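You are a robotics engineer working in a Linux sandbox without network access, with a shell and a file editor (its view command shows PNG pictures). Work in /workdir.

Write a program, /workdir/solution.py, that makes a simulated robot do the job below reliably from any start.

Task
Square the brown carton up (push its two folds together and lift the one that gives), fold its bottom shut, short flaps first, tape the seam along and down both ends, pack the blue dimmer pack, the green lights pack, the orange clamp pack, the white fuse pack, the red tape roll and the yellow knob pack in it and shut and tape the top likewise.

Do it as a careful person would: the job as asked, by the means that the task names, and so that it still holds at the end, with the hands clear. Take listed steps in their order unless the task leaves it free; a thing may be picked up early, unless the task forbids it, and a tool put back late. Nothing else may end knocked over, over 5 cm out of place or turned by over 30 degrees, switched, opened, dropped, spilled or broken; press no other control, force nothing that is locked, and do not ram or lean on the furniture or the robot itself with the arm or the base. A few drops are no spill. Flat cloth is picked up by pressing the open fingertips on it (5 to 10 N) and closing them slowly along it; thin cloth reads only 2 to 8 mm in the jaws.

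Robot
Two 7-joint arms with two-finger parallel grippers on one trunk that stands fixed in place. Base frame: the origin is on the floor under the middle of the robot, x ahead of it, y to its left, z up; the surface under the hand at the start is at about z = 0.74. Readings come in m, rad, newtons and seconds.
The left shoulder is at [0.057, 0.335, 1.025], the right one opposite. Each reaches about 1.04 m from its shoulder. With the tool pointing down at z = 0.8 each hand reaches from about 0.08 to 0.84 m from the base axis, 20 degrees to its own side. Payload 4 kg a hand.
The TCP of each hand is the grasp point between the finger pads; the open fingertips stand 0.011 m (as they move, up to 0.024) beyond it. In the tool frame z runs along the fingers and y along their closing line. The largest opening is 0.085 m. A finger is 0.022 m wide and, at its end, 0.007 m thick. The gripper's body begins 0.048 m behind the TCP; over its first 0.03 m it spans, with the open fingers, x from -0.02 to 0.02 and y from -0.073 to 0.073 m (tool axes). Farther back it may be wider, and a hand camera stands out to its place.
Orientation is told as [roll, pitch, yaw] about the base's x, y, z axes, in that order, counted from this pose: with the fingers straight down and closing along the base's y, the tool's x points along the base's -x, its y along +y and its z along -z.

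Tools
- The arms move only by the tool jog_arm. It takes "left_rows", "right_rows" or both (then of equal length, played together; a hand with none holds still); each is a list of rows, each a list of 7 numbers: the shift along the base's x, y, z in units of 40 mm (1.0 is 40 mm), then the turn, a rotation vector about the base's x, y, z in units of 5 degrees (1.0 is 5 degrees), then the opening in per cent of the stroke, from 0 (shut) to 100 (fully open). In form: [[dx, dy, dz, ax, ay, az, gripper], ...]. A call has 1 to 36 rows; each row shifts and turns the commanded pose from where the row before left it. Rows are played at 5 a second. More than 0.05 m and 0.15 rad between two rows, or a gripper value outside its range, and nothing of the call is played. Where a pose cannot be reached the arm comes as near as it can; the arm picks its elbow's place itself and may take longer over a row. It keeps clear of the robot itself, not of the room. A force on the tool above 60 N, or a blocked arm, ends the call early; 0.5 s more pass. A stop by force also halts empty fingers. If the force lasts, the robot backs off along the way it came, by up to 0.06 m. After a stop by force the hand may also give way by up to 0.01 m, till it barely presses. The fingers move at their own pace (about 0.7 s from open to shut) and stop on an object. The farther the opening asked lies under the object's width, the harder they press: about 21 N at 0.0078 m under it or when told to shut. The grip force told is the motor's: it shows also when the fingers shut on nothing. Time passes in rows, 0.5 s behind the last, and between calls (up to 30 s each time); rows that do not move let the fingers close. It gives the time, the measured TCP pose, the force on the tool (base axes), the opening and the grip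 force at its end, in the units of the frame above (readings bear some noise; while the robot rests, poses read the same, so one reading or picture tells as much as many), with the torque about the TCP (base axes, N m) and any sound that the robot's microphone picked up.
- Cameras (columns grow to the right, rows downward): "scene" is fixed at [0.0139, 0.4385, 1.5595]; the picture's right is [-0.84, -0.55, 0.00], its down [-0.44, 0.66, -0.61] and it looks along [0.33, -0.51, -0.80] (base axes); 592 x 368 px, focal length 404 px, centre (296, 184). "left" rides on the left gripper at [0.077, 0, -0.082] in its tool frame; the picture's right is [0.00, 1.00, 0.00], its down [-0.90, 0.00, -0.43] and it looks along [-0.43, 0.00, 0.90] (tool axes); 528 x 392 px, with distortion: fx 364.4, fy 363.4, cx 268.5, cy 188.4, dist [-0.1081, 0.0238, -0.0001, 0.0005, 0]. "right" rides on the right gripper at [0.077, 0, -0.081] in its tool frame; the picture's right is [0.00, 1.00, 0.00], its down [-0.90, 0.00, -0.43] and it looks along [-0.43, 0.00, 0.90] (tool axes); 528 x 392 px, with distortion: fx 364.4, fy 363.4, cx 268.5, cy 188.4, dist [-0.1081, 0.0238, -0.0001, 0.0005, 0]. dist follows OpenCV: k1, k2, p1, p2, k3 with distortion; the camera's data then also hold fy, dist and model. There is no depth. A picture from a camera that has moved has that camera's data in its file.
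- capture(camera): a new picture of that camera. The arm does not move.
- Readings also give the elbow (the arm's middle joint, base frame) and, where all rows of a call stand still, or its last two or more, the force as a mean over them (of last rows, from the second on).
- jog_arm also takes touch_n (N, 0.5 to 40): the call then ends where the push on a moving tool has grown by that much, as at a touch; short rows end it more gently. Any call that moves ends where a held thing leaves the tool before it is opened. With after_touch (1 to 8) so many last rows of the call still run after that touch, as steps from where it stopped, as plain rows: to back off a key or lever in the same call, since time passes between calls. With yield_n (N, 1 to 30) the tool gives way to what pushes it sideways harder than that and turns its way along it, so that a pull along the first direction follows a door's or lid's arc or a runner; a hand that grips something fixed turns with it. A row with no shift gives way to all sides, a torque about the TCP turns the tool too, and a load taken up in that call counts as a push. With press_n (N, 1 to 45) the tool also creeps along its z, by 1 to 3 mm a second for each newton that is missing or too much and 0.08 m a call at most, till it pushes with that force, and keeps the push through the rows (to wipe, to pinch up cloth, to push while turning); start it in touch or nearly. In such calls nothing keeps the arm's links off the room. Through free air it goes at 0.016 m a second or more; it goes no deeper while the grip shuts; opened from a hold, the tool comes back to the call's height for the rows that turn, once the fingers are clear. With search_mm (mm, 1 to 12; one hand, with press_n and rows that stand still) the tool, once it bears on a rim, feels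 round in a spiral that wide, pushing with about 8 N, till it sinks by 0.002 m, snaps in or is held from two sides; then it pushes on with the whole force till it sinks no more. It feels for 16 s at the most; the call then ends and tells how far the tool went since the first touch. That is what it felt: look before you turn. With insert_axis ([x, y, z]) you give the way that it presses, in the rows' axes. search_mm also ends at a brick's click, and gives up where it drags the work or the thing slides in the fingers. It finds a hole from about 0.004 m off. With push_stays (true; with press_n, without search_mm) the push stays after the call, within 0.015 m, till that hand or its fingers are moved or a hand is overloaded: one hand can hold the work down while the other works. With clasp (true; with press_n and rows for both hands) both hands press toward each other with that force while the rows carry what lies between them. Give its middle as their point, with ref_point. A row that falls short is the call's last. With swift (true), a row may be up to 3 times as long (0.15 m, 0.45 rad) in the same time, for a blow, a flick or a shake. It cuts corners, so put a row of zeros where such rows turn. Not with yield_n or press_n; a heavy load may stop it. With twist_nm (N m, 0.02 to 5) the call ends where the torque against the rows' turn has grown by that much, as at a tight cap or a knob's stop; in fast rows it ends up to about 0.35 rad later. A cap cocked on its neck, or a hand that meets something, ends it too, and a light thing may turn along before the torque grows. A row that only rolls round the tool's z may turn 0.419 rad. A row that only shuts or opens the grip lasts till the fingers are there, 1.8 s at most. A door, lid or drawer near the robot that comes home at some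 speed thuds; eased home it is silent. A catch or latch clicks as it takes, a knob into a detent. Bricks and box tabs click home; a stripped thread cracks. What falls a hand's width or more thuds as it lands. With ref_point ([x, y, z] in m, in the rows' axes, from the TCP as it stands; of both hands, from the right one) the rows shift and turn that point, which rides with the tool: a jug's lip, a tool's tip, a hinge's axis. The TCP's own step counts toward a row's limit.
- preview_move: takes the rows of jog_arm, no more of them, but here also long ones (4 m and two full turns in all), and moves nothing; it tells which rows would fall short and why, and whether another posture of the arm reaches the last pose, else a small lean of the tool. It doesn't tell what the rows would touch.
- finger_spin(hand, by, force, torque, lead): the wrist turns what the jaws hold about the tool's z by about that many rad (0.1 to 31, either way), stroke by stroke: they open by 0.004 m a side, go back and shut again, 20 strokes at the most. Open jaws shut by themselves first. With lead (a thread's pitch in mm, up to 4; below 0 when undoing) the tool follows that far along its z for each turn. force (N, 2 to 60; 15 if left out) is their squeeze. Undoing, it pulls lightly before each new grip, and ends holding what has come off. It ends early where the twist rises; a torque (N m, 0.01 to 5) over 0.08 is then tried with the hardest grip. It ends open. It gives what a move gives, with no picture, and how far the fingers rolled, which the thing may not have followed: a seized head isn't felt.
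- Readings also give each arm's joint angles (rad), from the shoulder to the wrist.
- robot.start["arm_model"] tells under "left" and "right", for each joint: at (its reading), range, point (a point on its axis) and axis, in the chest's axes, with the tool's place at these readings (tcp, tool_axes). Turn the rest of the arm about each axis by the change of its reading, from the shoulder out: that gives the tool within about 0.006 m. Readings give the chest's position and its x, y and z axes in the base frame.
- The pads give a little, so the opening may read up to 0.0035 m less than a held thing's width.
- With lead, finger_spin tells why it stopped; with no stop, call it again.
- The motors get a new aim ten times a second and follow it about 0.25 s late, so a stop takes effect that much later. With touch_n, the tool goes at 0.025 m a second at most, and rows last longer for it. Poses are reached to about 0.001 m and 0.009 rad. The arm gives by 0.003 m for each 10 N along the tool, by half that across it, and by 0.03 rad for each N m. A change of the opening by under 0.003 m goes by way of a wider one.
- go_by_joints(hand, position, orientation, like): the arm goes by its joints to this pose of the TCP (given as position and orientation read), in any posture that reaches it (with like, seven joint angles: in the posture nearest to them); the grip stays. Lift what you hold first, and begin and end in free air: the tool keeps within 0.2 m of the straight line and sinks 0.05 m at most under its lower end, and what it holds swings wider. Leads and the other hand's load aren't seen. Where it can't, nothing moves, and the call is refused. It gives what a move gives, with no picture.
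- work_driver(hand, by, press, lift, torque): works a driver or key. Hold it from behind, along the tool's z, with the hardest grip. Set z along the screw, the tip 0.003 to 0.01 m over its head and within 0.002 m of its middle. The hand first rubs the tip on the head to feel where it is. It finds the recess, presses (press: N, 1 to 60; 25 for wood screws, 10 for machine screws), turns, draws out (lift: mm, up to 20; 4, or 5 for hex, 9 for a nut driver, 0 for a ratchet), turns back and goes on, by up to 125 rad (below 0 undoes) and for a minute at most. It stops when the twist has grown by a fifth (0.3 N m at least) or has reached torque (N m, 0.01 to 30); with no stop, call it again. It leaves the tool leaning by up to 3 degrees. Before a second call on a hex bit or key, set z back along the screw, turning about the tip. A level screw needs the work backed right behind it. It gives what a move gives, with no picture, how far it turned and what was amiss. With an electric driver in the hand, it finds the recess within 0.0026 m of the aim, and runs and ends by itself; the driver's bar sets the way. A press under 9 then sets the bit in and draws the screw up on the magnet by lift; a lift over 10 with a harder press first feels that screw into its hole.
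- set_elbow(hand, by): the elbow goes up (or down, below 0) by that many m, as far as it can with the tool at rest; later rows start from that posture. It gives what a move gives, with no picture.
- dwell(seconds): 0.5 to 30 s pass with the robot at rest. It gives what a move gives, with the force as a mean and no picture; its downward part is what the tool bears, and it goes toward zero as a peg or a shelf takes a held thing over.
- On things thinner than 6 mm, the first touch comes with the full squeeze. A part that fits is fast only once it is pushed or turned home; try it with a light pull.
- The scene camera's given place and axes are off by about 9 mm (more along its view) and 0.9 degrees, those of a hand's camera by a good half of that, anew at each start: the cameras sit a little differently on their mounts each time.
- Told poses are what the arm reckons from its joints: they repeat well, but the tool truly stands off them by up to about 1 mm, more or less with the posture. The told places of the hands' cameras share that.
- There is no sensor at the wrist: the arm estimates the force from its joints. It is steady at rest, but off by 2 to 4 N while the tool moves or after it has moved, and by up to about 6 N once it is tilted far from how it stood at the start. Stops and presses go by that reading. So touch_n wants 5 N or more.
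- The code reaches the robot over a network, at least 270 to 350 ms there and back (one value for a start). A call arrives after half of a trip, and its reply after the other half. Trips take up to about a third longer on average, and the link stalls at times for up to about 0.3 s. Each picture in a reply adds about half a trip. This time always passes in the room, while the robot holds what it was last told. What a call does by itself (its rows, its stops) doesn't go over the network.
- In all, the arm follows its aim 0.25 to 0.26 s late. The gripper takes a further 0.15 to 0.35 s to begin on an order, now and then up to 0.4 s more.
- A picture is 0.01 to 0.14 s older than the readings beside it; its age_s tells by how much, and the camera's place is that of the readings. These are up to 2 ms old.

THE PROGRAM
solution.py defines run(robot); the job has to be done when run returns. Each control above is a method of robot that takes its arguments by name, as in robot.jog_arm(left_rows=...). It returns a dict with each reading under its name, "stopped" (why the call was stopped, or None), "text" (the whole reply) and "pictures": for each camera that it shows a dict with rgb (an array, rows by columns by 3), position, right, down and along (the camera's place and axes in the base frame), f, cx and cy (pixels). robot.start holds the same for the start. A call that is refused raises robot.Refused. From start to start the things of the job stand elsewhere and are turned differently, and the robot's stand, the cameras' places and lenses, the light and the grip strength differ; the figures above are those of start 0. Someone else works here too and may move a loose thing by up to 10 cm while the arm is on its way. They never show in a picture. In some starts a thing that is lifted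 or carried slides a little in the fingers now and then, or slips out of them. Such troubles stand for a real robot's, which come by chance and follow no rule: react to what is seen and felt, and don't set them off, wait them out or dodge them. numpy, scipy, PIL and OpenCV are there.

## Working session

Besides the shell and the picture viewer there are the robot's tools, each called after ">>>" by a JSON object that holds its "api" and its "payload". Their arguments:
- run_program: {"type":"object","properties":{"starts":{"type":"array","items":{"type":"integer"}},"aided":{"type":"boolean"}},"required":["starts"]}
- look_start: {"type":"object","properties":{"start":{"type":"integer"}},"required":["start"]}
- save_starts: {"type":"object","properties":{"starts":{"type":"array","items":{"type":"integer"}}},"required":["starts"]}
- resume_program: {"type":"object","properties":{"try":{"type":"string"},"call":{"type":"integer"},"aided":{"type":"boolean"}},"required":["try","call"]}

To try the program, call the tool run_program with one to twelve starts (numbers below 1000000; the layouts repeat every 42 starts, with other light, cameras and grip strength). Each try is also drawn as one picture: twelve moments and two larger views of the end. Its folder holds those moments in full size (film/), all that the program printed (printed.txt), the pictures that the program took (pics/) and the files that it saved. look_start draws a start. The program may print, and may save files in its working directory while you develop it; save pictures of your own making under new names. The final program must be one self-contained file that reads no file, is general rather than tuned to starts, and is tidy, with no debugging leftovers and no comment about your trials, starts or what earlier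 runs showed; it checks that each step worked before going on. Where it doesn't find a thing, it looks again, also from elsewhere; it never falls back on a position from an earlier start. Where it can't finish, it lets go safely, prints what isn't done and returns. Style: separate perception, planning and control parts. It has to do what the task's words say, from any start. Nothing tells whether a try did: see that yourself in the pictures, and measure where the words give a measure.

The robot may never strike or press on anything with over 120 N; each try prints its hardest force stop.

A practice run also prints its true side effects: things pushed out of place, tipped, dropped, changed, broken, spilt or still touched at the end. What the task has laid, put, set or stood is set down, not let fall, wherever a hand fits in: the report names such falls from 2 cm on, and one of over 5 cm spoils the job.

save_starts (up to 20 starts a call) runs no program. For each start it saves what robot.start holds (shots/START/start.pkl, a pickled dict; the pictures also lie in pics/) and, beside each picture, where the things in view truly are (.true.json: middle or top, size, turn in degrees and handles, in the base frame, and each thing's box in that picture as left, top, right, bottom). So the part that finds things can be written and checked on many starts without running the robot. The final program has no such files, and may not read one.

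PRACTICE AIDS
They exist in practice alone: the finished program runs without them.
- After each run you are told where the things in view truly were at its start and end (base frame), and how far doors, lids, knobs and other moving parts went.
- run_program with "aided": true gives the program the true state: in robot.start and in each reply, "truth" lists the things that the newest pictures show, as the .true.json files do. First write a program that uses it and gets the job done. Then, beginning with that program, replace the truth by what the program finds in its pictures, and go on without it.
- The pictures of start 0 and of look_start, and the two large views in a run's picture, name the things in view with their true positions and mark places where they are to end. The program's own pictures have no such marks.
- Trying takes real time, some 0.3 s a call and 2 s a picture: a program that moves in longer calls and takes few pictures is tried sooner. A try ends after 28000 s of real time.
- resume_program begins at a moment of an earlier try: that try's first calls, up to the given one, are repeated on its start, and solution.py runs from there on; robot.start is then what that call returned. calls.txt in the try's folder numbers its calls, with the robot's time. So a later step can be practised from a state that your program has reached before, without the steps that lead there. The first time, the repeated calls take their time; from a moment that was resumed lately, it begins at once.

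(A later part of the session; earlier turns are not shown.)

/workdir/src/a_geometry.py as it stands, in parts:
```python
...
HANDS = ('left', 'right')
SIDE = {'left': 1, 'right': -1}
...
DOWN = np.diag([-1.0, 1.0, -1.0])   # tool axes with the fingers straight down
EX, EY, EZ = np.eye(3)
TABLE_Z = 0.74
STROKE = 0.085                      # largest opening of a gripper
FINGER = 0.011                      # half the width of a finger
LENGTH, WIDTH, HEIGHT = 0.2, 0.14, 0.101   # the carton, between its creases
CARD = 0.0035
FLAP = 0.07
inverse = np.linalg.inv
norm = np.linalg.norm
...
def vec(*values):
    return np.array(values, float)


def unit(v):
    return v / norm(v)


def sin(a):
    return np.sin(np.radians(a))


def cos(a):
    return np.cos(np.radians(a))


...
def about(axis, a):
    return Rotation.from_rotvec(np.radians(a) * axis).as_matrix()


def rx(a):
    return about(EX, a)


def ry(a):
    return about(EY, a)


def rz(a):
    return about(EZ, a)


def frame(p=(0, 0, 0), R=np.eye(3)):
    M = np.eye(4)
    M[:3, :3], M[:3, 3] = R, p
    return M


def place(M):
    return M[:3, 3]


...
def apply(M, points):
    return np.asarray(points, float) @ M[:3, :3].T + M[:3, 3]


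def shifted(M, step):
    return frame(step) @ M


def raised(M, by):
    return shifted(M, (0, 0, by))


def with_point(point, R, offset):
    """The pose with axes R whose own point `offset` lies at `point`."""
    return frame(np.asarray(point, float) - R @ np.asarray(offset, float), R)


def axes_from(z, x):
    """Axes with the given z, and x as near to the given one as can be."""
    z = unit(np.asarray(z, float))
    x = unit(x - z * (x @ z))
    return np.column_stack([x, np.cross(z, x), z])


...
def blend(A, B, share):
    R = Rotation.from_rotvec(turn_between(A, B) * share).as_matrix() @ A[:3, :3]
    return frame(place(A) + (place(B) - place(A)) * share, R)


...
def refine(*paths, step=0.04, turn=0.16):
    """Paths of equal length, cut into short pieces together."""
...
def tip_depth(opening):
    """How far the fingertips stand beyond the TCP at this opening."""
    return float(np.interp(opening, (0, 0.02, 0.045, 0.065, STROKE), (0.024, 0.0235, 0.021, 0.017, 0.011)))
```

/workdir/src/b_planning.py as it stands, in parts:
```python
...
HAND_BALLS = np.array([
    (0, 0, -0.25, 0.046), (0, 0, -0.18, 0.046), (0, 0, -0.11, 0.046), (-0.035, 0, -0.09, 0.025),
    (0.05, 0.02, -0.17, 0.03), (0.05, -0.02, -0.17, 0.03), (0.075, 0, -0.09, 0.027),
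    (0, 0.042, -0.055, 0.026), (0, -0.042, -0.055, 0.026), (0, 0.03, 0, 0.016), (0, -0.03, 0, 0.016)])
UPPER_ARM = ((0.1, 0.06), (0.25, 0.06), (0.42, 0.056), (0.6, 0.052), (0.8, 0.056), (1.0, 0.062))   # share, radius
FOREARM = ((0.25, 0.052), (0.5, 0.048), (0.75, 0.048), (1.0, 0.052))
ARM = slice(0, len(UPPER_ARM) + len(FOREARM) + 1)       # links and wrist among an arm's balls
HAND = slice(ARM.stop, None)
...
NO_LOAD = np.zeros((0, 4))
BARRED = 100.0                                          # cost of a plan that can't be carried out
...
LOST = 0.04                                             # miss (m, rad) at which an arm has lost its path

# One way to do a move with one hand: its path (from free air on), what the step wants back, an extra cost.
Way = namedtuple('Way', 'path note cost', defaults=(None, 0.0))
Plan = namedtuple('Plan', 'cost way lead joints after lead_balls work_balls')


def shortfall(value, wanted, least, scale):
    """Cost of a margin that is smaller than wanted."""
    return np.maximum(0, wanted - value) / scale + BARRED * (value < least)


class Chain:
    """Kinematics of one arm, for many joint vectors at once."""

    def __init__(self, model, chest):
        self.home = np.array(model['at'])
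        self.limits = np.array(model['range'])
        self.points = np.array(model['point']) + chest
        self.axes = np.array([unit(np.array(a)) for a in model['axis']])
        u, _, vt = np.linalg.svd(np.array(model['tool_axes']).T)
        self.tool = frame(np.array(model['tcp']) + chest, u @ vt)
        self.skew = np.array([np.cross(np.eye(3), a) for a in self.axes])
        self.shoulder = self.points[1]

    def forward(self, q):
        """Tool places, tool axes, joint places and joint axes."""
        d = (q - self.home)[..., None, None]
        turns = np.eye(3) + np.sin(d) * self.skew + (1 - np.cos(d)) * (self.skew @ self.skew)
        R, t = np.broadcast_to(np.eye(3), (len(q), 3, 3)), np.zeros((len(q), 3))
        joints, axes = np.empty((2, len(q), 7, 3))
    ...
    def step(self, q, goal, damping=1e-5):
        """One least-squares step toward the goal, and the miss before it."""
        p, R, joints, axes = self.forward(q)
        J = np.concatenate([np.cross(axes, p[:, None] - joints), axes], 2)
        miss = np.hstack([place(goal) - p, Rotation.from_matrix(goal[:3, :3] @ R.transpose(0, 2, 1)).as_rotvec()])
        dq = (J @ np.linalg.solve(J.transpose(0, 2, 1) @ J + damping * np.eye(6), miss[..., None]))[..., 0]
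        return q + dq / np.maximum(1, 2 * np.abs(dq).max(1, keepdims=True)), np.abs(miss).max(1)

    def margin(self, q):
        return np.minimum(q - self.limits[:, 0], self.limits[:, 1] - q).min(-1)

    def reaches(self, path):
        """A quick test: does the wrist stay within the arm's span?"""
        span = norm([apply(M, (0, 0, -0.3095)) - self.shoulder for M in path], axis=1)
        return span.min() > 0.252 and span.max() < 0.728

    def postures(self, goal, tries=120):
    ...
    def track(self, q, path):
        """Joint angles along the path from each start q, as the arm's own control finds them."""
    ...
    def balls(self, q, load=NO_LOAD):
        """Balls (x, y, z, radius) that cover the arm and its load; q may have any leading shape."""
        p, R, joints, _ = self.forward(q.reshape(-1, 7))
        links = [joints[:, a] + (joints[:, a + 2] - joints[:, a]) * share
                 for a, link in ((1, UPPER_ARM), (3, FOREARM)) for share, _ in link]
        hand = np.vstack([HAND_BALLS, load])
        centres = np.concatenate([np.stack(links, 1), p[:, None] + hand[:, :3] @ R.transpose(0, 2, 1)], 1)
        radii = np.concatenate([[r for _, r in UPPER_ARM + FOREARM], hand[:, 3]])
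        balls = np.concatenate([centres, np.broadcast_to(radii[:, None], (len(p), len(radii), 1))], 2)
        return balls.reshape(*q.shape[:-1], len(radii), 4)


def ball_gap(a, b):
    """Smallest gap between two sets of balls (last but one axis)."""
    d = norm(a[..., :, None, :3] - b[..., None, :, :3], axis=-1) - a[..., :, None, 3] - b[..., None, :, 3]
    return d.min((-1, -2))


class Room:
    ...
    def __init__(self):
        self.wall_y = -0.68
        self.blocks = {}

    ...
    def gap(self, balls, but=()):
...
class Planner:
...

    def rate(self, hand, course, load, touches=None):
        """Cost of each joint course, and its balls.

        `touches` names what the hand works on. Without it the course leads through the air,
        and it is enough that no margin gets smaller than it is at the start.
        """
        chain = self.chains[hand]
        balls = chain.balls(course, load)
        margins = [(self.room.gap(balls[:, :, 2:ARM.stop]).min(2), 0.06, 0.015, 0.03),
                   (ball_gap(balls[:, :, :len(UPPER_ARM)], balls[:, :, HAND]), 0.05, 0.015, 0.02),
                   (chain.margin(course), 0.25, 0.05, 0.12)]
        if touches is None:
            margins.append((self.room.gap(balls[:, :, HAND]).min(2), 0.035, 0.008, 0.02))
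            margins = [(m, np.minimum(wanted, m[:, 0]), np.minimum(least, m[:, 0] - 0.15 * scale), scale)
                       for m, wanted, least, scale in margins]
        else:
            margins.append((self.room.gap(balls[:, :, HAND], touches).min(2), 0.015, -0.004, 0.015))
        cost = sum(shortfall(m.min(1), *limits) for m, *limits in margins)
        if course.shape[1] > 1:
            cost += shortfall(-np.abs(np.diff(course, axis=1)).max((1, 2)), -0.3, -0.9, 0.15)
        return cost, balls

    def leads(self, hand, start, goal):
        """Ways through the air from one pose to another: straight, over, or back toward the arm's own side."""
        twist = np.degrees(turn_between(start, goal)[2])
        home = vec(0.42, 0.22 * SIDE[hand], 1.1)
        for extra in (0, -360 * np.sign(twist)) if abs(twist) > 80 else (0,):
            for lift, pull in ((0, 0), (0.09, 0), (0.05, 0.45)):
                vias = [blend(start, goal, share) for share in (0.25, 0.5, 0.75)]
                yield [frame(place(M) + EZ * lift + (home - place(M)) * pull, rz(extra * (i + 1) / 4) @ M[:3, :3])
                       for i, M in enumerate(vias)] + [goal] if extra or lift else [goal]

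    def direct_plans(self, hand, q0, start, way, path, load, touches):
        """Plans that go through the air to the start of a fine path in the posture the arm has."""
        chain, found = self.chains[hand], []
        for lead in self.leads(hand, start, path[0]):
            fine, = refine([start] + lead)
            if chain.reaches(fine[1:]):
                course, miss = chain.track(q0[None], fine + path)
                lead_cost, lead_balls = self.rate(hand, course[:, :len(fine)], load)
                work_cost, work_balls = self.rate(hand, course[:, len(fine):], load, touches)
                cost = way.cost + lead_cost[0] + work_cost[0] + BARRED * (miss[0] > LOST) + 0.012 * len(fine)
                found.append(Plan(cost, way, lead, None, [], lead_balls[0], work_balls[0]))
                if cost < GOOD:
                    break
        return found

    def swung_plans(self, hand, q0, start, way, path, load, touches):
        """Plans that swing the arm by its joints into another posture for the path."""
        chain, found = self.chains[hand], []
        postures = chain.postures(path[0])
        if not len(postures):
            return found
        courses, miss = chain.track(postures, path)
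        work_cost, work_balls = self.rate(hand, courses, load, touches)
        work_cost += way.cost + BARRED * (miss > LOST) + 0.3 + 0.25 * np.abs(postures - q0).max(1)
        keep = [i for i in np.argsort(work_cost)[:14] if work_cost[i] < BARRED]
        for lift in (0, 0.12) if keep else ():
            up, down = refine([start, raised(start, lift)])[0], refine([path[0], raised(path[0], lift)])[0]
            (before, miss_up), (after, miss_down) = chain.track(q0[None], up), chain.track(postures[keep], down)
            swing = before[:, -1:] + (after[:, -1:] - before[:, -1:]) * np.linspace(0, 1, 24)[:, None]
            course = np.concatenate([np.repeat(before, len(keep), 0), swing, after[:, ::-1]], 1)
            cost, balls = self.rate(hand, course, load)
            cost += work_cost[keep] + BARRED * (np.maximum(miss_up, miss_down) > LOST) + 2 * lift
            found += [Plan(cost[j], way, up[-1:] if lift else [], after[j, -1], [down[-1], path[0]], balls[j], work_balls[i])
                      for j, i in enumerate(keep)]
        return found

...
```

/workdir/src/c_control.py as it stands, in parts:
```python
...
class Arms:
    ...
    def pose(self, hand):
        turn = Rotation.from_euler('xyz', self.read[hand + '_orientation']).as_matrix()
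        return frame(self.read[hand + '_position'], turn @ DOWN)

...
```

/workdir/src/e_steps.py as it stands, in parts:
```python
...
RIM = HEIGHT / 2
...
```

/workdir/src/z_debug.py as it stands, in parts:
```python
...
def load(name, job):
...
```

```bash
cd /workdir; cat runs/*/out.txt runs/*/printed.txt 2>/dev/null | grep -o "TEXT.*" | sed 's/[0-9.]\+/N/g' | sort | uniq -c | sort -rn | cut -c1-230 | head -30; cut -c1-200 runs/042_start61/out.txt | head -24; grep -o "'stopped': '[^']*'" runs/*/log.txt | sed 's/.*stopped//; s/[0-9.]\+/N/g' | sort | uniq -c; tail -1 runs/043_start61/log.txt | grep -o "'[a-z_ ]*':" | tr '\n' ' '
```

```text
     34 TEXT ['heard: rip']
     19 TEXT ['stopped in row N (left hand): the held thing left the tool; the commanded pose is now the measured one']
     11 TEXT ['stopped in row N (right hand): the held thing left the tool; the commanded pose is now the measured one']
      9 TEXT ['the right upper arm leant on something, up to N N', 'hardest press of base, trunk or arm so far: N N', 'stops so far: N', 'stopped in row N (right hand): the arm was blocked (upper arm on something outside); the com
      7 TEXT ['heard: snap']
      7 TEXT ['hardest press of base, trunk or arm so far: N N', 'stops so far: N']
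      5 TEXT ['right hand out of reach, approached as far as the arm can: row N']
      3 TEXT ['the right upper arm leant on something, up to N N']
      3 TEXT ['heard: rip, rip']
      2 TEXT ['stopped in row N (right hand): the force on the tool passed its limit at N N (the readings are from after the stop); the commanded pose is now the measured one']
      1 TEXT ['the right upper arm leant on something, up to N N', 'heard: rip']
      1 TEXT ['the right upper arm leant on something, up to N N', 'hardest press of base, trunk or arm so far: N N', 'stops so far: N']
      1 TEXT ['the right forearm leant on something, up to N N', 'stopped in row N (right hand): the arm was blocked (forearm on something outside); the commanded pose is now the measured one']
      1 TEXT ['stopped in row N (right hand): the arm was blocked; the commanded pose is now the measured one']
      1 TEXT ['stopped in row N (left hand): the force on the tool passed its limit at N N (the readings are from after the stop); the commanded pose is now the mea']
      1 TEXT ['stopped in row N (left hand): the force on the tool passed its limit at N N (the readings are from after the stop); the commanded pose is now the me']
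[72 179s] press -0.014 roller [111.2  -0.9 -54.9] F [ 6.3 -2.4 -4.1] M [ 0.41 -0.5   0.26] FL [ 2.  -0.7 13.6] w22.0 [0.351, -0.113, 0.861] -138.0 90 [ 2.68 -1.22  1.52  1.19  0.31  1.58 -1.64]
  [73] TEXT ['heard: rip']
[73 181s] up roller [109.7  -1.8 -10.1] F [ 5.7 -2.6 -6.1] M [ 0.42 -0.52  0.2 ] FL [ 1.6 -0.3 13.3] w22.4 [0.351, -0.113, 0.862] -138.0 90 [ 2.7  -1.15  1.51  1.09  0.27  1.66 -1.67]
  [74] TEXT ['heard: rip']
[74 183s] corner roller [88.8 -0.4 12.2] F [ 3.8 -0.6  3.8] M [0.37 0.42 0.61] FL [ 2.6  0.1 12.8] w22.0 [0.351, -0.113, 0.861] -138.0 90 [ 2.69 -1.12  1.5   1.09  0.23  1.71 -1.71]
  [75] TEXT ['heard: rip, rip']
[75 185s] half roller [31.6 -0.4 11.9] F [ 2.4 -1.8  3. ] M [0.6  0.38 0.44] FL [ 2.5  0.1 12.3] w22.0 [0.351, -0.113, 0.861] -138.0 90 [ 2.52 -1.1   1.44  1.29  0.19  1.65 -1.71]
[77 188s] off roller [31.3 -0.3 11.9] F [ 2.5 -2.   4.3] M [0.52 0.44 0.53] FL [ 2.1 -1.4  0.2] w22.0 [0.351, -0.113, 0.861] -138.0 90 [ 2.52 -1.1   1.45  1.28  0.19  1.65 -1.71]
  [78] TEXT ['right hand out of reach, approached as far as the arm can: row 1']
  after [ 2.838 -0.602  2.658  1.272 -0.552  1.824 -0.976] [0.2898, -0.3841, 1.3728] None
[78 192s] elbow roller [30.9  1.3 11.7] F [ 2.6 -0.7  4.7] M [0.59 0.48 0.49] FL [ 2.2 -0.9  0.7] w22.0 [0.35, -0.112, 0.861] -138.0 90 [ 2.84 -0.6   2.66  1.27 -0.55  1.82 -0.98]
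  [79] TEXT ['heard: rip']
[79 194s] x 0.0 roller [ 4.2 -0.4 11.5] F [ 1.7 -2.   4.7] M [0.53 0.08 0.5 ] FL [2.4 0.4 0.5] w22.0 [0.35, -0.112, 0.861] -138.0 90 [ 2.45 -0.48  2.4   1.58 -0.53  1.69 -0.69]
  [80] TEXT ['heard: rip']
[80 197s] x -0.03 roller [-24.5  -0.6  10.9] F [ 2.6 -3.1  6. ] M [ 0.63 -0.47  0.67] FL [3.7 0.3 0.4] w22.0 [0.35, -0.112, 0.861] -138.0 90 [ 2.16 -0.37  2.39  1.82 -0.57  1.7  -0.26]
  [81] TEXT ['heard: rip']
[81 199s] x -0.06 roller [-55.   -0.8   9.5] F [ 1.6 -4.4  3.2] M [ 0.62 -0.41  0.75] FL [3.2 0.7 0.3] w22.4 [0.35, -0.112, 0.861] -138.0 90 [ 1.9  -0.36  2.4   2.   -0.52  1.71  0.14]
  [82] TEXT ['heard: rip']
[82 201s] x -0.09 roller [-85.9  -2.    8.4] F [ 3.1 -2.5  4.4] M [ 0.28 -0.57  0.84] FL [ 2.6  0.5 -0.3] w22.4 [0.35, -0.112, 0.861] -138.0 90 [ 1.68 -0.46  2.44  2.11 -0.39  1.7   0.48]
[83 201s]  roller [-85.9  -2.    8.4] F [ 3.1 -2.5  4.4] M [ 0.28 -0.57  0.84] FL [ 2.6  0.5 -0.3] w22.4 [0.35, -0.112, 0.861] -138.0 90 [ 1.68 -0.46  2.44  2.11 -0.39  1.7   0.48]
      gun centre [-0.8  1.9  1.3] handle [-235.7   32.3   -0. ] age 0
  [85] TEXT ['right hand out of reach, approached as far as the arm can: row 1']
  after [ 1.829 -0.415  2.644  2.101 -0.401  1.744  0.574] [0.12, -0.487, 1.411] None
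[85 204s] elbow roller [-85.9  -1.4   7.9] F [ 1.6 -2.3  3.3] M [ 0.42 -0.76  0.69] FL [ 3.   0.4 -0.5] w22.4 [0.35, -0.112, 0.861] -138.0 90 [ 1.83 -0.42  2.64  2.1  -0.4   1.74  0.57]
      2  in row N (left hand): the force on the tool passed its limit at N N (the readings are from after the stop); the commanded pose is now the measured one'
     19  in row N (left hand): the held thing left the tool; the commanded pose is now the measured one'
      1  in row N (right hand): the arm was blocked (forearm on something outside); the commanded pose is now the measured one'
      1  in row N (right hand): the arm was blocked (hand on something outside); the commanded pose is now the measured one'
      7  in row N (right hand): the arm was blocked (upper arm on something outside); the commanded pose is now the measured one'
      2  in row N (right hand): the arm was blocked; the commanded pose is now the measured one'
      2  in row N (right hand): the force on the tool passed its limit at N N (the readings are from after the stop); the commanded pose is now the measured one'
     12  in row N (right hand): the held thing left the tool; the commanded pose is now the measured one'
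'left_rows': 'stopped': 't': 'left_position': 'left_orientation': 'left_ft_force': 'left_mean force': 'left_wrist_torque': 'left_width': 'left_grasp_force': 'left_joint angles': 'left_elbow': 'right_position': 'right_orientation': 'right_ft_force': 'right_mean force': 'right_wrist_torque': 'right_width': 'right_grasp_force': 'right_joint angles': 'right_elbow': 'chest position': 'chest axes': 'truth': 'name': 'centre': 'size': 'yaw': 'tilt': 'foot_top_z': 'name': 'top': 'size': 'yaw': 'name': 'centre': 'size': 'yaw': 'tilt': 'foot_top_z': 'name': 'centre': 'size': 'yaw': 'tilt': 'foot_top_z': 'name': 'centre': 'size': 'yaw': 'tilt': 'foot_top_z': 'name': 'centre': 'size': 'yaw': 'tilt': 'foot_top_z': 'name': 'centre': 'size': 'yaw': 'tilt': 'foot_top_z': 'name': 'centre': 'size': 'yaw': 'tilt': 'foot_top_z': 'handles': 'name': 'centre': 'handles': 'moves': 'axis': 'pivot': 'now': 'shut_open': 'name': 'centre': 'moves': 'axis': 'pivot': 'now': 'shut_open': 'name': 'centre': 'handles': 'moves': 'axis': 'pivot': 'now': 'shut_open': 'name': 'centre': 'handles': 'moves': 'axis': 'pivot': 'now': 'shut_open': 'name': 'centre': 'moves': 'axis': 'pivot': 'now': 'shut_open': 'name': 'centre': 'handles': 'moves': 'axis': 'pivot': 'now': 'shut_open': 'name': 'centre': 'handles': 'moves': 'axis': 'pivot': 'now': 'shut_open': 'name': 'centre': 'handles': 'moves': 'axis': 'pivot': 'now': 'shut_open': 
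```

```bash
cd /workdir; cat dev/x9.py | tail -22 | cut -c1-260; cut -c1-180 runs/040_start61/out.txt | grep -v plan | head -50
```

```text
        o=EY*SIDE[h]; return job.box@flap_tip(o,o*half+EZ*height,a,r,lean)
    arms.approach(both(lambda h:[Way([raised(shifted(tip(h,0),job.box[:3,1]*SIDE[h]*0.025),0.02)]+[tip(h,a) for a in (0,45,90)])]),('carton',),both(lambda h:0))
    arms.move(both(lambda h:[tip(h,a) for a in (0,15,30,45,60,75,90,100)]),speed=0.06); report(arms,f'long')
    arms.pause(HANDS,10).play()
    arms.move(both(lambda h:[tip(h,75),tip(h,45),shifted(raised(tip(h,45),0.06),job.box[:3,1]*SIDE[h]*0.08)]),speed=0.12); arms.picture('scene'); report(arms,'long')
    job.set_box(true_box(job),1,0.6)
    save('long',job)
    G0=frame([0.5515,-0.5755,0.769]); GT=frame([-0.188,0.0335,0.0],ry(-14)@rz(180)@DOWN); pick=G0@GT
    nose=frame((0.012,0,-0.029))
    def swung(a): return frame(place(G0@nose@frame(R=ry(a))@inverse(nose)@GT),pick[:3,:3])
    arms.approach({'right':[Way([raised(pick,0.12),pick,raised(pick,0.25)])]},('gun','table'),{'right':0.05})
    arms.add({'right':raised(pick,0.03)}).move({'right':pick},speed=0.05); arms.picture('right'); report(arms,'at gun'); arms.pause(['right'],5,{'right':0}).play()
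    for a in (10,20,30,40):
        arms.move({'right':[swung(a-5),swung(a)]},speed=0.05,carrying=True); arms.picture('right'); report(arms,'swing'); gun_in_hand(arms,GT)
    arms.move({'right':raised(pick,0.25)},speed=0.1,carrying=True); arms.picture('right')
    job.GT=gun_in_hand(arms,GT); arms.load['right']=gun_load(job.GT); job.room.drop('gun')
    say(arms.read['left_grasp_force'],arms.read['right_grasp_force'])
    top=RIM+CARD/2
    def hold(x,z,pitch,roll,flip): return job.box@with_point((x,0,top+z),ry(-pitch)@rx(-roll)@rz(flip)@DOWN,(0,0,tip_depth(0.07)))
    w=arms.approach({'left':[Way([hold(-0.04,0.07,p,0,f),hold(-0.04,-0.007,p,0,f)]) for p in (15,) for f in (0,)]},('carton',),{'left':0.07})['left']
    arms.move({'left':w.path[1]},speed=0.05); arms.picture('scene'); report(arms,'held')
    save('gun',job)
[[ 0.7431 -0.6691  0.      0.3904]
 [ 0.6691  0.7431  0.     -0.1669]
 [ 0.      0.      1.      0.861 ]
 [ 0.      0.      0.      1.    ]]
[35 97s] over [0.349, -0.105, 0.861] -139.0 90 bbf=-1.5 fbf=-1.5 lbf=145.0 lw=87.1 rbf=161.5 L F[-1.2 -1.9  2.6] e[-1.9 -1.8  0.9] w0.0 R F[3.2 1.2 1.5] e[ 0.3 -0.5  0.7] w0.0
[35 97s] 13.2 16.6
[37 100s] short [0.349, -0.106, 0.861] -139.0 90 bbf=-1.5 fbf=-1.4 lbf=93.6 lw=87.2 rbf=96.3 L F[ 0.5 -0.2  0.4] e[-0.9 -1.   0.7] w0.0 R F[0.8 1.4 0.3] e[-0.5 -0.9 -0.3] w0.0
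[46 128s] long [0.353, -0.114, 0.861] -138.0 90 bbf=90.5 btf=3.8 fbf=90.4 ftf=-2.1 lbf=92.8 lw=87.2 rbf=95.4 L F[-1.   5.4 13.8] e[-0.3  0.1  6.4] w0.0 R F[ 1.7 -4.7 13.1] e[ 1.6 -
[49 133s] long [0.352, -0.112, 0.861] -138.0 90 bbf=50.3 btf=2.0 fbf=50.1 ftf=-0.7 lbf=90.6 lw=87.2 rbf=95.4 L F[3.4 1.3 0.9] e[ 0.2  0.4 -0.3] w0.0 R F[ 0.6  1.  -1.2] e[-0.  -1. 
[49 133s] CHECKPOINT long 49
[51 137s] at gun [0.352, -0.112, 0.861] -138.0 90 bbf=50.3 btf=2.0 fbf=50.1 ftf=-0.7 lbf=90.6 lw=87.2 rbf=95.4 L F[2.3 0.7 0.7] e[ 0.1 -0.1 -0.1] w0.0 R F[-0.1 -0.6  1.1] e[-0.2  0
[54 142s] swing [0.352, -0.112, 0.861] -138.0 90 bbf=50.3 btf=2.0 fbf=50.1 ftf=-0.7 lbf=90.6 lw=87.2 rbf=95.4 L F[2.5 0.3 0.3] e[ 0.3 -0.1  0.2] w0.0 R F[-0.3 -0.2 -3.5] e[-0.3  0.
   in hand: turned 10.7 tcp [-0.1917  0.0335 -0.0026] tau 24.7 y 0.0503 0.0339
[56 144s] swing [0.352, -0.112, 0.861] -138.0 90 bbf=50.3 btf=2.0 fbf=50.1 ftf=-0.7 lbf=90.6 lw=87.2 rbf=95.4 L F[1.7 0.2 0.3] e[ 0.3 -0.1  0.1] w0.0 R F[ 1.1  0.  -4. ] e[-0.5  0.
   in hand: turned 21.5 tcp [-0.1945  0.0335 -0.005 ] tau 35.5 y 0.0511 0.0329
[58 146s] swing [0.352, -0.112, 0.861] -138.0 90 bbf=50.3 btf=2.0 fbf=50.1 ftf=-0.7 lbf=90.6 lw=87.2 rbf=95.4 L F[1.6 0.5 0.1] e[ 0.3 -0.1  0.1] w0.0 R F[ 0.   0.5 -4.4] e[-1.1  0.
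   in hand: turned 21.7 tcp [-0.1947  0.0335 -0.0053] tau 35.7 y 0.0504 0.0331
[60 148s] swing [0.352, -0.112, 0.861] -138.0 90 bbf=50.3 btf=2.0 fbf=50.1 ftf=-0.7 lbf=90.6 lw=87.2 rbf=95.4 L F[1.5 0.9 0.3] e[ 0.3 -0.1  0.1] w0.0 R F[-0.3  0.7 -4. ] e[-0.3  0.
   in hand: turned 21.7 tcp [-0.1939  0.0335 -0.0049] tau 35.7 y 0.0504 0.0331
   in hand: turned 21.7 tcp [-0.1946  0.0335 -0.0048] tau 35.7 y 0.0508 0.0336
[62 151s] 18.4 22.8
[67 166s] held [0.351, -0.112, 0.861] -138.0 90 bbf=88.5 btf=1.7 fbf=90.3 ftf=-0.7 lbf=90.6 lw=87.2 rbf=95.4 L F[ 3.   0.9 15. ] e[ 0.6 -0.9  9. ] w72.4 R F[ 0.6 -0.6 -3.2] e[-0.8 
[67 166s] CHECKPOINT gun 67
```

```bash
cd /workdir; mkdir -p old; cp -r src old/src_v1; python3 - <<'E'
import re
s=open('src/b_planning.py').read()
s=s.replace("""# One way to do a move with one hand: its path (from free air on), what the step wants back, an extra cost.
Way = namedtuple('Way', 'path note cost', defaults=(None, 0.0))
Plan = namedtuple('Plan', 'cost way lead joints after lead_balls work_balls')

""","""Plan = namedtuple('Plan', 'cost way lead joints after lead_balls work_balls')


class Way:
    \"\"\"One way to do a move with one hand: named stages of poses, from free air on.

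    `then` holds the ways that follow it, each after the elbow has been lifted.
    \"\"\"

    def __init__(self, cost=0.0, then=(), **stages):
        self.cost, self.then = cost, then
        self.stages = {name: np.reshape(poses, (-1, 4, 4)) for name, poses in stages.items()}
        self.path = np.concatenate(list(self.stages.values()))

    def __getitem__(self, stage):
        return self.stages[stage]

    def at(self, pose):
        \"\"\"This way, laid out in a thing's own frame, for that thing at `pose`.\"\"\"
        return Way(self.cost, [way.at(pose) for way in self.then], **{n: pose @ s for n, s in self.stages.items()})


def placed(ways, pose):
    return {hand: [way.at(pose) for way in ways[hand]] for hand in ways}

""")
s=s.replace("""        self.shoulder = self.points[1]
""","""        self.shoulder = self.points[1]
        self.upper, self.fore = norm(self.points[3] - self.points[1]), norm(self.points[5] - self.points[3])
""")
s=s.replace("""        span = norm([apply(M, (0, 0, -0.3095)) - self.shoulder for M in path], axis=1)
        return span.min() > 0.252 and span.max() < 0.728
""","""        span = norm(wrists(np.asarray(path)) - self.shoulder, axis=1)
        return span.min() > 0.252 and span.max() < 0.728

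    def elbows(self, path, swivels):
        \"\"\"Where the elbow is along the path, turned from its highest place by each of the swivels.\"\"\"
        line = wrists(path) - self.shoulder
        span = norm(line, axis=1, keepdims=True)
        line = line / span
        up = EZ - line * line[:, 2:]
        up /= norm(up, axis=1, keepdims=True)
        foot = (self.upper ** 2 - self.fore ** 2 + span ** 2) / (2 * span)
        out = cos(swivels)[:, None, None] * up + sin(swivels)[:, None, None] * np.cross(line, up)
        return self.shoulder + line * foot + out * np.sqrt(self.upper ** 2 - foot ** 2)

    def lift_elbow(self, q, pose):
        \"\"\"The postures that come of lifting the elbow as far as it goes with the tool at rest.\"\"\"
        for _ in range(30):
            p, _, joints, axes = self.forward(q)
            free = np.linalg.svd(np.concatenate([np.cross(axes, p[:, None] - joints), axes], 2))[0][:, :, -1]
            rise = (np.cross(axes[:, :3], joints[:, 3:4] - joints[:, :3])[..., 2] * free[:, :3]).sum(1, keepdims=True)
            moved = self.step(q + free * np.clip(8 * rise, -0.15, 0.15), pose)[0]
            q = np.where(self.margin(moved)[:, None] > 0.02, moved, q)
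        return q
""")
s=s.replace("""class Chain:
""","""def wrists(path):
    return path[:, :3, 3] - 0.3095 * path[:, :3, 2]


def arm_balls(shoulder, elbow, wrist, p, R, load):
    \"\"\"Balls (x, y, z, radius) that cover an arm, its hand at the places p with the axes R, and its load.\"\"\"
    links = [a + (b - a) * share for a, b, link in ((shoulder, elbow, UPPER_ARM), (elbow, wrist, FOREARM))
             for share, _ in link]
    hand = np.vstack([HAND_BALLS, load])
    centres = np.concatenate([np.stack(links, 1), p[:, None] + hand[:, :3] @ R.transpose(0, 2, 1)], 1)
    radii = np.concatenate([[r for _, r in UPPER_ARM + FOREARM], hand[:, 3]])
    return np.concatenate([centres, np.broadcast_to(radii[:, None], (len(p), len(radii), 1))], 2)


class Chain:
""")
a=s.index("        links = [joints[:, a] + (joints[:, a + 2]"); b=s.index("def ball_gap")
s=s[:a]+"""        balls = arm_balls(joints[:, 1], joints[:, 3], joints[:, 5], p, R, load)
        return balls.reshape(*q.shape[:-1], -1, 4)


"""+s[b:]
a=s.index("    def rate(self"); b=s.index("    def leads(")
s=s[:a]+'''    def margins(self, balls, joint_margin, touches):
        """What has to stay large along a course: (margin, wanted, least, scale of its cost)."""
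        hand = (0.035, 0.008, 0.02) if touches is None else (0.015, -0.004, 0.015)
        return [(self.room.gap(balls[:, :, 2:ARM.stop]).min(2), 0.06, 0.015, 0.03),
                (self.room.gap(balls[:, :, HAND], touches or ()).min(2), *hand),
                (ball_gap(balls[:, :, :len(UPPER_ARM)], balls[:, :, HAND]), 0.05, 0.015, 0.02),
                (joint_margin, 0.25, 0.05, 0.12)]

    def rate(self, hand, course, load, touches=None):
        """Cost of each joint course, and its balls.

        `touches` names what the hand works on. Without it the course leads through the air,
        and it is enough that no margin gets smaller than it is at the start.
        """
        chain = self.chains[hand]
        balls = chain.balls(course, load)
        margins = self.margins(balls, chain.margin(course), touches)
        if touches is None:
            margins = [(m, np.minimum(wanted, m[:, 0]), np.minimum(least, m[:, 0] - 0.15 * scale), scale)
                       for m, wanted, least, scale in margins]
        cost = sum(shortfall(m.min(1), *limits) for m, *limits in margins)
        if course.shape[1] > 1:
            cost += shortfall(-np.abs(np.diff(course, axis=1)).max((1, 2)), -0.3, -0.9, 0.15)
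        return cost, balls

    def rate_work(self, hand, q, way, path, load, touches):
        """Cost of doing a way, whose fine path is given, from each posture q; and the balls along that path."""
        chain = self.chains[hand]
        course, miss = chain.track(q, path)
        cost, balls = self.rate(hand, course, load, touches)
        cost += way.cost + BARRED * (miss > LOST)
        for sequel in way.then if cost.min() < BARRED else ():
            course, miss = chain.track(chain.lift_elbow(course[:, -1], sequel.path[0]), refine(sequel.path)[0])
            cost += self.rate(hand, course, load, touches)[0] + BARRED * (miss > LOST)
        return cost, balls

    def ease(self, hand, way, load, touches):
        """A quick guess at a way's cost, for an arm that has the best of a few elbow places at each pose."""
        chain, path = self.chains[hand], np.concatenate([part.path for part in (way, *way.then)])
        if not chain.reaches(path):
            return BARRED
        swivels = np.linspace(-50, 50, 5)
        elbow, poses = chain.elbows(path, swivels).reshape(-1, 3), np.tile(path, (len(swivels), 1, 1))
        wrist = wrists(poses)
        balls = arm_balls(chain.shoulder, elbow, wrist, poses[:, :3, 3], poses[:, :3, :3], load)
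        bend = np.arccos(np.clip(((wrist - elbow) * poses[:, :3, 2]).sum(1) / chain.fore, -1, 1))
        spare = np.minimum(chain.limits[5, 1] - bend, 8 * (0.735 - norm(wrist - chain.shoulder, axis=1)))
        cost = sum(shortfall(m, *limits) for m, *limits in self.margins(balls[:, None], spare[:, None], touches))
        return way.cost + (cost.reshape(len(swivels), -1) + np.abs(swivels)[:, None] / 200).min(0).max()

    def ease_of(self, ways, touches, load=NO_LOAD):
        """The same for a move: each hand takes its easiest way."""
        return sum(min(self.ease(hand, way, load, touches) for way in ways[hand]) for hand in ways)

'''+s[b:]
s=s.replace("""                course, miss = chain.track(q0[None], fine + path)
                lead_cost, lead_balls = self.rate(hand, course[:, :len(fine)], load)
                work_cost, work_balls = self.rate(hand, course[:, len(fine):], load, touches)
                cost = way.cost + lead_cost[0] + work_cost[0] + BARRED * (miss[0] > LOST) + 0.012 * len(fine)
""","""                course, miss = chain.track(q0[None], fine)
                lead_cost, lead_balls = self.rate(hand, course, load)
                if miss[0] > LOST or lead_cost[0] > BARRED:
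                    continue
                work_cost, work_balls = self.rate_work(hand, course[:, -1], way, path, load, touches)
                cost = lead_cost[0] + work_cost[0] + 0.012 * len(fine)
""")
s=s.replace("""        courses, miss = chain.track(postures, path)
        work_cost, work_balls = self.rate(hand, courses, load, touches)
        work_cost += way.cost + BARRED * (miss > LOST) + 0.3 + 0.25 * np.abs(postures - q0).max(1)
""","""        work_cost, work_balls = self.rate_work(hand, postures, way, path, load, touches)
        work_cost += 0.3 + 0.25 * np.abs(postures - q0).max(1)
""")
s=s.replace("""        self.wall_y = -0.68
""","""        self.front_x, self.wall_y = 0.2, -0.68
""")
open('src/b_planning.py','w').write(s)
E
git -C /workdir status 2>/dev/null | head -1; cat dev/base.py
```

```text
import sys,glob,pickle,json,time
exec(''.join(open(f).read() for f in sorted(glob.glob('/workdir/src/[a-e]_*.py'))))
np.set_printoptions(precision=4, suppress=True, linewidth=170)
```

```bash
cd /workdir; mv src/c_control.py src/d_control.py; rm src/e_steps.py
cat > src/c_moves.py <<'E'


# ---------------------------------------------------------------- planning: the moves
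# A move is a dict of the ways in which each hand can do its part, mostly in the frame of the thing worked on.
# The flat carton's frame lies on the table under the middle of its lower long wall, y toward the left fold.
# The squared carton's frame is in its middle, x along the seam, z toward the end that is being worked on.
# The tape gun's frame is in its roller, x toward the nose, y toward the roll.

CLASP_OPENING = 0.06
STRADDLE_OPENING = 0.07
HOLD_OPENING = 0.04

GUN_PICK = frame((-0.188, 0.0335, 0), ry(-14) @ rz(180) @ DOWN)             # the hand on the lying gun
GUN_GRIP = frame((-0.1946, 0.0335, -0.005), ry(-35.7) @ rz(180) @ DOWN)     # with the handle's end against the palm
GUN_NOSE = vec(0.012, 0, -GUN_HALF)
GUN_BALLS = np.array([(0, 0, 0, 0.028), (-0.05, 0.025, 0, 0.035), (-0.105, 0.058, 0, 0.06), (-0.16, 0.035, 0, 0.03),
                      (-0.24, 0.0335, 0, 0.02), (-0.285, 0.0335, 0, 0.027)])


def gun_load(grip):
    return np.column_stack([apply(inverse(grip), GUN_BALLS[:, :3]), GUN_BALLS[:, 3]])


def viewing(hand, point, distance, yaw):
    """Hold the camera `distance` from a point, best with the picture's long side along the bearing `yaw`."""
    sight = (0.077 - distance * sin(15), 0, distance * cos(15) - 0.082)
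    back = unit(vec(0.06 - point[0], 0.335 * SIDE[hand] - point[1], 0))
    return {hand: [Way(cost + tilt / 60, view=with_point(point, about(np.cross(EZ, back), tilt) @ rz(yaw + turn) @ ry(10) @ DOWN, sight))
                   for turn, cost in ((-90, 0), (90, 0), (0, 0.3), (180, 0.3)) for tilt in (0, 15, 30)]}


def parking(hand):
    return {hand: [Way(abs(turn) / 400 + cost, park=frame((x, y * SIDE[hand], 1.12), rz(turn) @ DOWN))
                   for x, y, cost in ((0.34, 0.46, 0), (0.26, 0.56, 0.2), (0.4, 0.36, 0.2)) for turn in (0, -90, 90, 180)]}


def dragging(start, goal):
    """Slide the flat carton over the table under the open fingertips."""
    def tips(z, turn, lean):
        return with_point((0, -0.07, z), rz(turn) @ ry(-lean) @ DOWN, (FINGER * np.sign(lean) * -1, 0, tip_depth(STROKE)))

    course = [blend(start, goal, share) for share in np.linspace(0, 1, 4)]
    return [{hand: [Way(lean / 100, hover=start @ tips(0.12, turn, lean), above=start @ tips(0.025, turn, lean),
                        press=start @ tips(0.004, turn, lean), drag=course @ tips(0.004, turn, lean),
                        clear=goal @ tips(0.1, turn, lean)) for turn in (0,) for lean in (0, 20)]}
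            for hand in ('right', 'left')]


def squaring(higher=0.0):
    """Push the folds together till the right one rises, lead it up and then past upright, as card springs back."""
    def left(y, lean):
        return with_point((0, y, 2 * FINGER * sin(lean)), rx(-lean) @ rz(-90) @ DOWN, (-FINGER, 0, tip_depth(CLASP_OPENING)))

    def right(y, z, lean, finger, yaw):
        side = finger * (STROKE / 2 + 0.001 * (finger + 1)) * cos(yaw)
        return with_point((0, y, z), rx(lean) @ rz(yaw) @ DOWN, (0, side, tip_depth(STROKE)))

    def inward(a):
        return np.interp(a, (8, 20, 45), (0.025, 0.008, 0.002)), 0.11 * (1 - cos(a))

    def backing(a):
        return left(LENGTH / 2 - sum(inward(a)), np.interp(a, (20, 50, 90), (9, 13, 26)))

    def lifting(a, yaw):
        press, slide = inward(a)
        rise = WIDTH * sin(a) + np.interp(a, (8, 20, 90), (0.0087 + higher, 0.0024, -0.001))
        return right(-LENGTH / 2 - slide + press - WIDTH * cos(a), rise, 25, -1, yaw)

    def leaning(a, lean, yaw):
        return right(-LENGTH / 2 - 0.115 + STROKE - WIDTH * cos(a), 0.0035 + 0.137 * sin(a), lean, 1, yaw)

    opening, rising, over = (4, 8, 12, 16, 20), (30, 45, 60, 75, 90), np.linspace(99, 142, 5)
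    near, up = left(LENGTH / 2 + 0.007, 9), backing(90)
    away = shifted(up, (0, 0.16, 0.24))
    ways = {'left': [Way(hover=raised(near, 0.12), above=raised(near, 0.02), down=near, push=backing(0),
                         open=[backing(a) for a in opening], rise=[backing(a) for a in rising], level=[up] * 2,
                         leave=[shifted(up, (0, 0.03, 0)), away], over=[away] * 5, back=[away] * 3)], 'right': []}
    for yaw in (0, 180):
        near, up = right(-LENGTH / 2 - WIDTH - 0.010, 0.0087 + higher, 25, -1, yaw), leaning(90, 0, yaw)
        ways['right'].append(Way(
            hover=raised(near, 0.12), above=raised(near, 0.02), down=near, push=lifting(0, yaw),
            open=[lifting(a, yaw) for a in opening], rise=[lifting(a, yaw) for a in rising],
            level=[leaning(90, 25, yaw), up], leave=[up] * 2, over=[leaning(a, 0, yaw) for a in over],
            back=[leaning(115, 0, yaw), up, raised(up, 0.08)]))
    return ways


def wall_grip(normal, lean, slant, side, point):
    """Both fingertips on a wall; the hand stands `slant` degrees off it, toward `lean`, and may rock past 90."""
    R = axes_from(-(normal * sin(slant) + lean * cos(slant)), side * (normal * cos(slant) - lean * sin(slant)))
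    edge = np.sign(cos(slant))
    return with_point(point + lean * FINGER * edge, R, (-FINGER * side * edge, 0, tip_depth(CLASP_OPENING)))


def clasping(course, axis, half, middle, styles):
    """Clasp the carton by the two walls that face along `axis` and lead it through `course`.

    A style is the direction that the hand leans to, the side of its camera and its slant at each pose.
    """
    ways = {hand: [] for hand in HANDS}
    for hand, (lean, side, slants) in itertools.product(HANDS, styles):
        normal, slants = axis * SIDE[hand], np.broadcast_to(slants, len(course))
        grips = [pose @ wall_grip(normal, lean, slant, side, middle + normal * (half - 0.006)) for pose, slant in zip(course, slants)]
        near, part = (shifted(grips[i], course[i][:3, :3] @ normal * 0.028) for i in (0, -1))
        ways[hand].append(Way(hover=raised(near, 0.1), near=near, clasp=grips[0], course=grips[1:-1], land=grips[-1],
                              part=part, clear=raised(part, 0.1)))
    return ways


def skimming(poses, corners, lifts):
    """The poses with the carton's lowest corner so far over the table."""
    return [raised(pose, TABLE_Z + lift - apply(pose, corners)[:, 2].min())
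            for pose, lift in zip(poses, np.broadcast_to(lifts, len(poses)))]


def standing_up(start, goal):
    poses = skimming([blend(start, goal, share) for share in np.linspace(0, 1, 10)], TUBE.corners, 0.015)
    leans = [EZ * sin(a) - EY * cos(a) for a in (20, 40, 60, 80)]
    styles = [(lean, side, slant) for lean in leans for side, slant in ((1, 33), (1, 47), (-1, 66))]
    return [clasping([start] + poses + [goal], EX, END, vec(0, 0, 0) - lean * FINGER, [style]) for style in styles for lean in style[:1]]


def turning_over(start, middle, sense):
    """Bring the carton to the pose `middle`, and turn it there end over end."""
    poses = [blend(start, middle, share) for share in np.linspace(0, 1, 4)]
    poses += [middle @ frame(R=ry(sense * a)) for a in np.linspace(0, 180, 13)[1:]]
    shares = np.r_[np.zeros(5), np.linspace(0, 1, 13)[1:], 1]
    lifts = np.interp(shares[1:-1], (0, 0.3, 0.8, 1), (0.015, 0.05, 0.06, 0.03))
    course = [start] + skimming(poses, BOTTOM_TAPED.corners, lifts) + skimming(poses[-1:], BOTTOM_TAPED.corners, 0)
    styles = [(EZ, side, np.interp(shares, (0, 0.3, 0.7, 1), (first, 80, 100, 180 - last)))
              for side, first, last in ((1, 33, 60), (1, 47, 60), (1, 47, 72), (1, 60, 72), (-1, 60, 33), (-1, 60, 47), (-1, 60, 60))]
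    return clasping(course, EY, WIDTH / 2 + CARD, EZ * -0.028, styles)


def swinging(start, goal):
    """Pinch a long flap and swing the empty carton round by it; one move for each hand."""
    course = [raised(blend(start, goal, share), 0.03) for share in np.linspace(0, 1, 5)]
    grips = [frame((0, side * (WIDTH + CARD) / 2, RIM + 0.05), ry(pitch) @ rz(turn) @ DOWN)
             for side, turn, pitch in itertools.product((-1, 1), (0, 180), (0, -25, 25))]
    back = frame((0, 0, -0.07))
    return [{hand: [Way(hover=start @ grip @ back, pinch=start @ grip, lift=course[0] @ grip, course=course[1:] @ grip,
                        land=goal @ grip, clear=goal @ grip @ back) for grip in grips]} for hand in ('right', 'left')]


def folding(outward, hinge, last, radius, leans):
    """Push a flap in with shut fingers. `leans` holds choices of (outward, sideways) lean of the hand."""
    def tip(angle, lean, aside):
        run, face = EZ * cos(angle) - outward * sin(angle), outward * cos(angle) + EZ * sin(angle)
        R = about(outward, aside) @ axes_from(-(EZ * cos(lean) + outward * sin(lean)), outward)
        point = hinge + run * np.interp(angle, (0, 90), (0.05, radius)) + face * (CARD / 2 + FINGER * abs(face @ R[:, 0]))
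        return with_point(point, R, (0, 0, tip_depth(0)))

    return [Way(abs(lean[1]) / 100, hover=shifted(tip(0, *lean), outward * 0.025 + EZ * 0.04), beside=shifted(tip(0, *lean), outward * 0.025),
                fold=[tip(a, *lean) for a in np.linspace(0, last, 8)],
                back=[tip(75, *lean), tip(40, *lean), shifted(tip(40, *lean), outward * 0.04 + EZ * 0.06)]) for lean in leans]


def short_flaps():
    return {hand: folding(EX * SIDE[hand], vec(SIDE[hand] * (LENGTH + CARD) / 2, 0, RIM - CARD), 112, 0.05, ((15, 0), (15, -20)))
            for hand in HANDS}


def long_flap(hand):
    return {hand: folding(EY * SIDE[hand], vec(0, SIDE[hand] * (WIDTH + CARD) / 2, RIM), 97, 0.04,
                          ((30, 0), (45, 0), (30, -20 * SIDE[hand]), (30, 20 * SIDE[hand])))}


def pressing(spot, depth, opening, turns, height=0.09):
    """The left hand's fingertips come down on a spot of the carton's top, with any of the turns given."""
    return {'left': [Way(cost, **{stage: with_point((*spot, TOP + z), R @ DOWN, (0, 0, tip_depth(opening)))
                                  for stage, z in (('hover', height), ('press', -depth))}) for R, cost in turns]}


def keeping_short_flaps():
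    return pressing((0, 0.028), 0.009, STROKE, [(rx(-3) @ rz(-90), 0), (rx(-10) @ rz(-90), 0.3)])


def straddling():
    """Hold both long flaps down, a finger on each."""
    turns = [(rz(yaw) @ ry(-lean), abs(yaw) / 100 + (lean - 15) / 40) for yaw in (0, -25) for lean in (15, 25)]
    return pressing((-0.04, 0), 0.007, STRADDLE_OPENING, turns, 0.07)


def steadying():
    """Hold the carton down behind the gun."""
    turns = [(rz(yaw) @ rx(-lean) @ rz(-90), yaw / 150 + abs(lean - 30) / 50) for yaw in (0, 30) for lean in (30, 45)]
    return pressing((0.045, 0.02), 0.007, HOLD_OPENING, turns, 0.05)


def taping(grip):
    """Roll up the far end, along the seam and down the near end, and tilt the blade into the tape."""
    def at(*marks):
        return [frame((x, 0, TOP + z), ry(pitch) @ rx(90)) @ grip for x, z, pitch in marks]

    out, on = END + ROLLER, ROLLER - 0.004
    middle = Way(along=at((0.03, on, 86), (0, on, 74), (-0.03, on - 0.002, 62), (-0.06, on - 0.004, 50), (-0.09, on - 0.006, 38)))
    near = Way(corner=at((-0.09, on - 0.006, 38), (0.002 - END, on, 37), (-out, on + 0.003, 37), (-out - 0.009, 0.002, 37),
                         (-out - 0.008, -0.014, 37)),
               press=at((0.008 - out, -0.014, 37)), leg=at((0.008 - out, -0.052, 37)), cut=at((0.008 - out, -0.052, 55)),
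               leave=at((-out - 0.035, -0.05, 55), (-out - 0.035, 0.04, 62)))
    return {'right': [Way(then=(middle, near), hover=at((out + 0.02, 0.03, 86)), beside=at((out + 0.015, -0.058, 86)),
                          press=at((out - 0.014, -0.058, 86)), leg=at((out - 0.014, -0.01, 86)),
                          corner=at((out - 0.005, 0.004, 86), (END + 0.003, ROLLER, 86), (END - 0.006, on + 0.003, 86), (END - 0.016, on, 86)),
                          along=at((0.03, on, 86)))]}


def tilted_gun(grip, angle):
    """The hand's pose when it keeps its pitch while the gun, held by `grip`, turns about its nose on the table."""
    return frame(GUN_NOSE + ry(angle) @ (place(grip) - GUN_NOSE), GUN_PICK[:3, :3])


def taking_gun():
    """Lift the handle with a light grip, so that the gun swivels till the handle's end rests against the palm."""
    swivel = [tilted_gun(GUN_PICK, a) for a in range(5, 31, 5)]
    return {'right': [Way(hover=raised(GUN_PICK, 0.12), above=raised(GUN_PICK, 0.03), grip=GUN_PICK, swivel=swivel,
                          lift=raised(swivel[-1], 0.13))]}


def laying_gun(grip):
    tilt = np.degrees(np.arcsin(grip[0, 2]) - np.arcsin(GUN_PICK[0, 2]))
    lower = [tilted_gun(grip, a) for a in np.linspace(tilt, 0.6, 5)]
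    return {'right': [Way(hover=raised(lower[0], 0.1), above=raised(lower[0], 0.01), lower=lower, clear=raised(lower[-1], 0.12))]}


def packing(good, pose, box, base):
    """Take a good across its width and set it on its place in the carton, `base` over the carton's floor."""
    length, width, height = good.size
    along = good.along
    pitch = np.interp(abs(along), (0.02, 0.021, 0.045, 0.062), (-12, 12, 12, 20))
    grip = with_point((0, 0, height / 2 - min(0.022, height - 0.006)), ry(pitch) @ rz(180) @ DOWN,
                      (FINGER * np.sign(pitch), 0, tip_depth(width)))
    grip[0, 3] = 0.012 * sin(pitch)
    high = place(box)[2] + RIM + FLAP + 0.06
    ways = []
    for facing in (0 if along < 0 else 180,) if abs(along) > 0.02 else (0, 180):
        put = box @ frame((along, 0, FLOOR + base + height / 2 + 0.001), rz(facing)) @ grip
        over = raised(put, high - place(put)[2])
        for turn in range(0, 360, 180 if length != width else 90):
            pick = pose @ frame(R=rz(turn)) @ grip
            up = raised(blend(pick, over, 0.2), 0)
            up[2, 3] = high
            ways.append(Way(hover=raised(pick, 0.1), above=raised(pick, 0.03), grip=pick, lift=raised(pick, 0.07),
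                            course=[up, over], near=raised(put, 0.02), put=put, clear=over))
    return [{hand: ways} for hand in HANDS]
E
```

```text
(no output)
```

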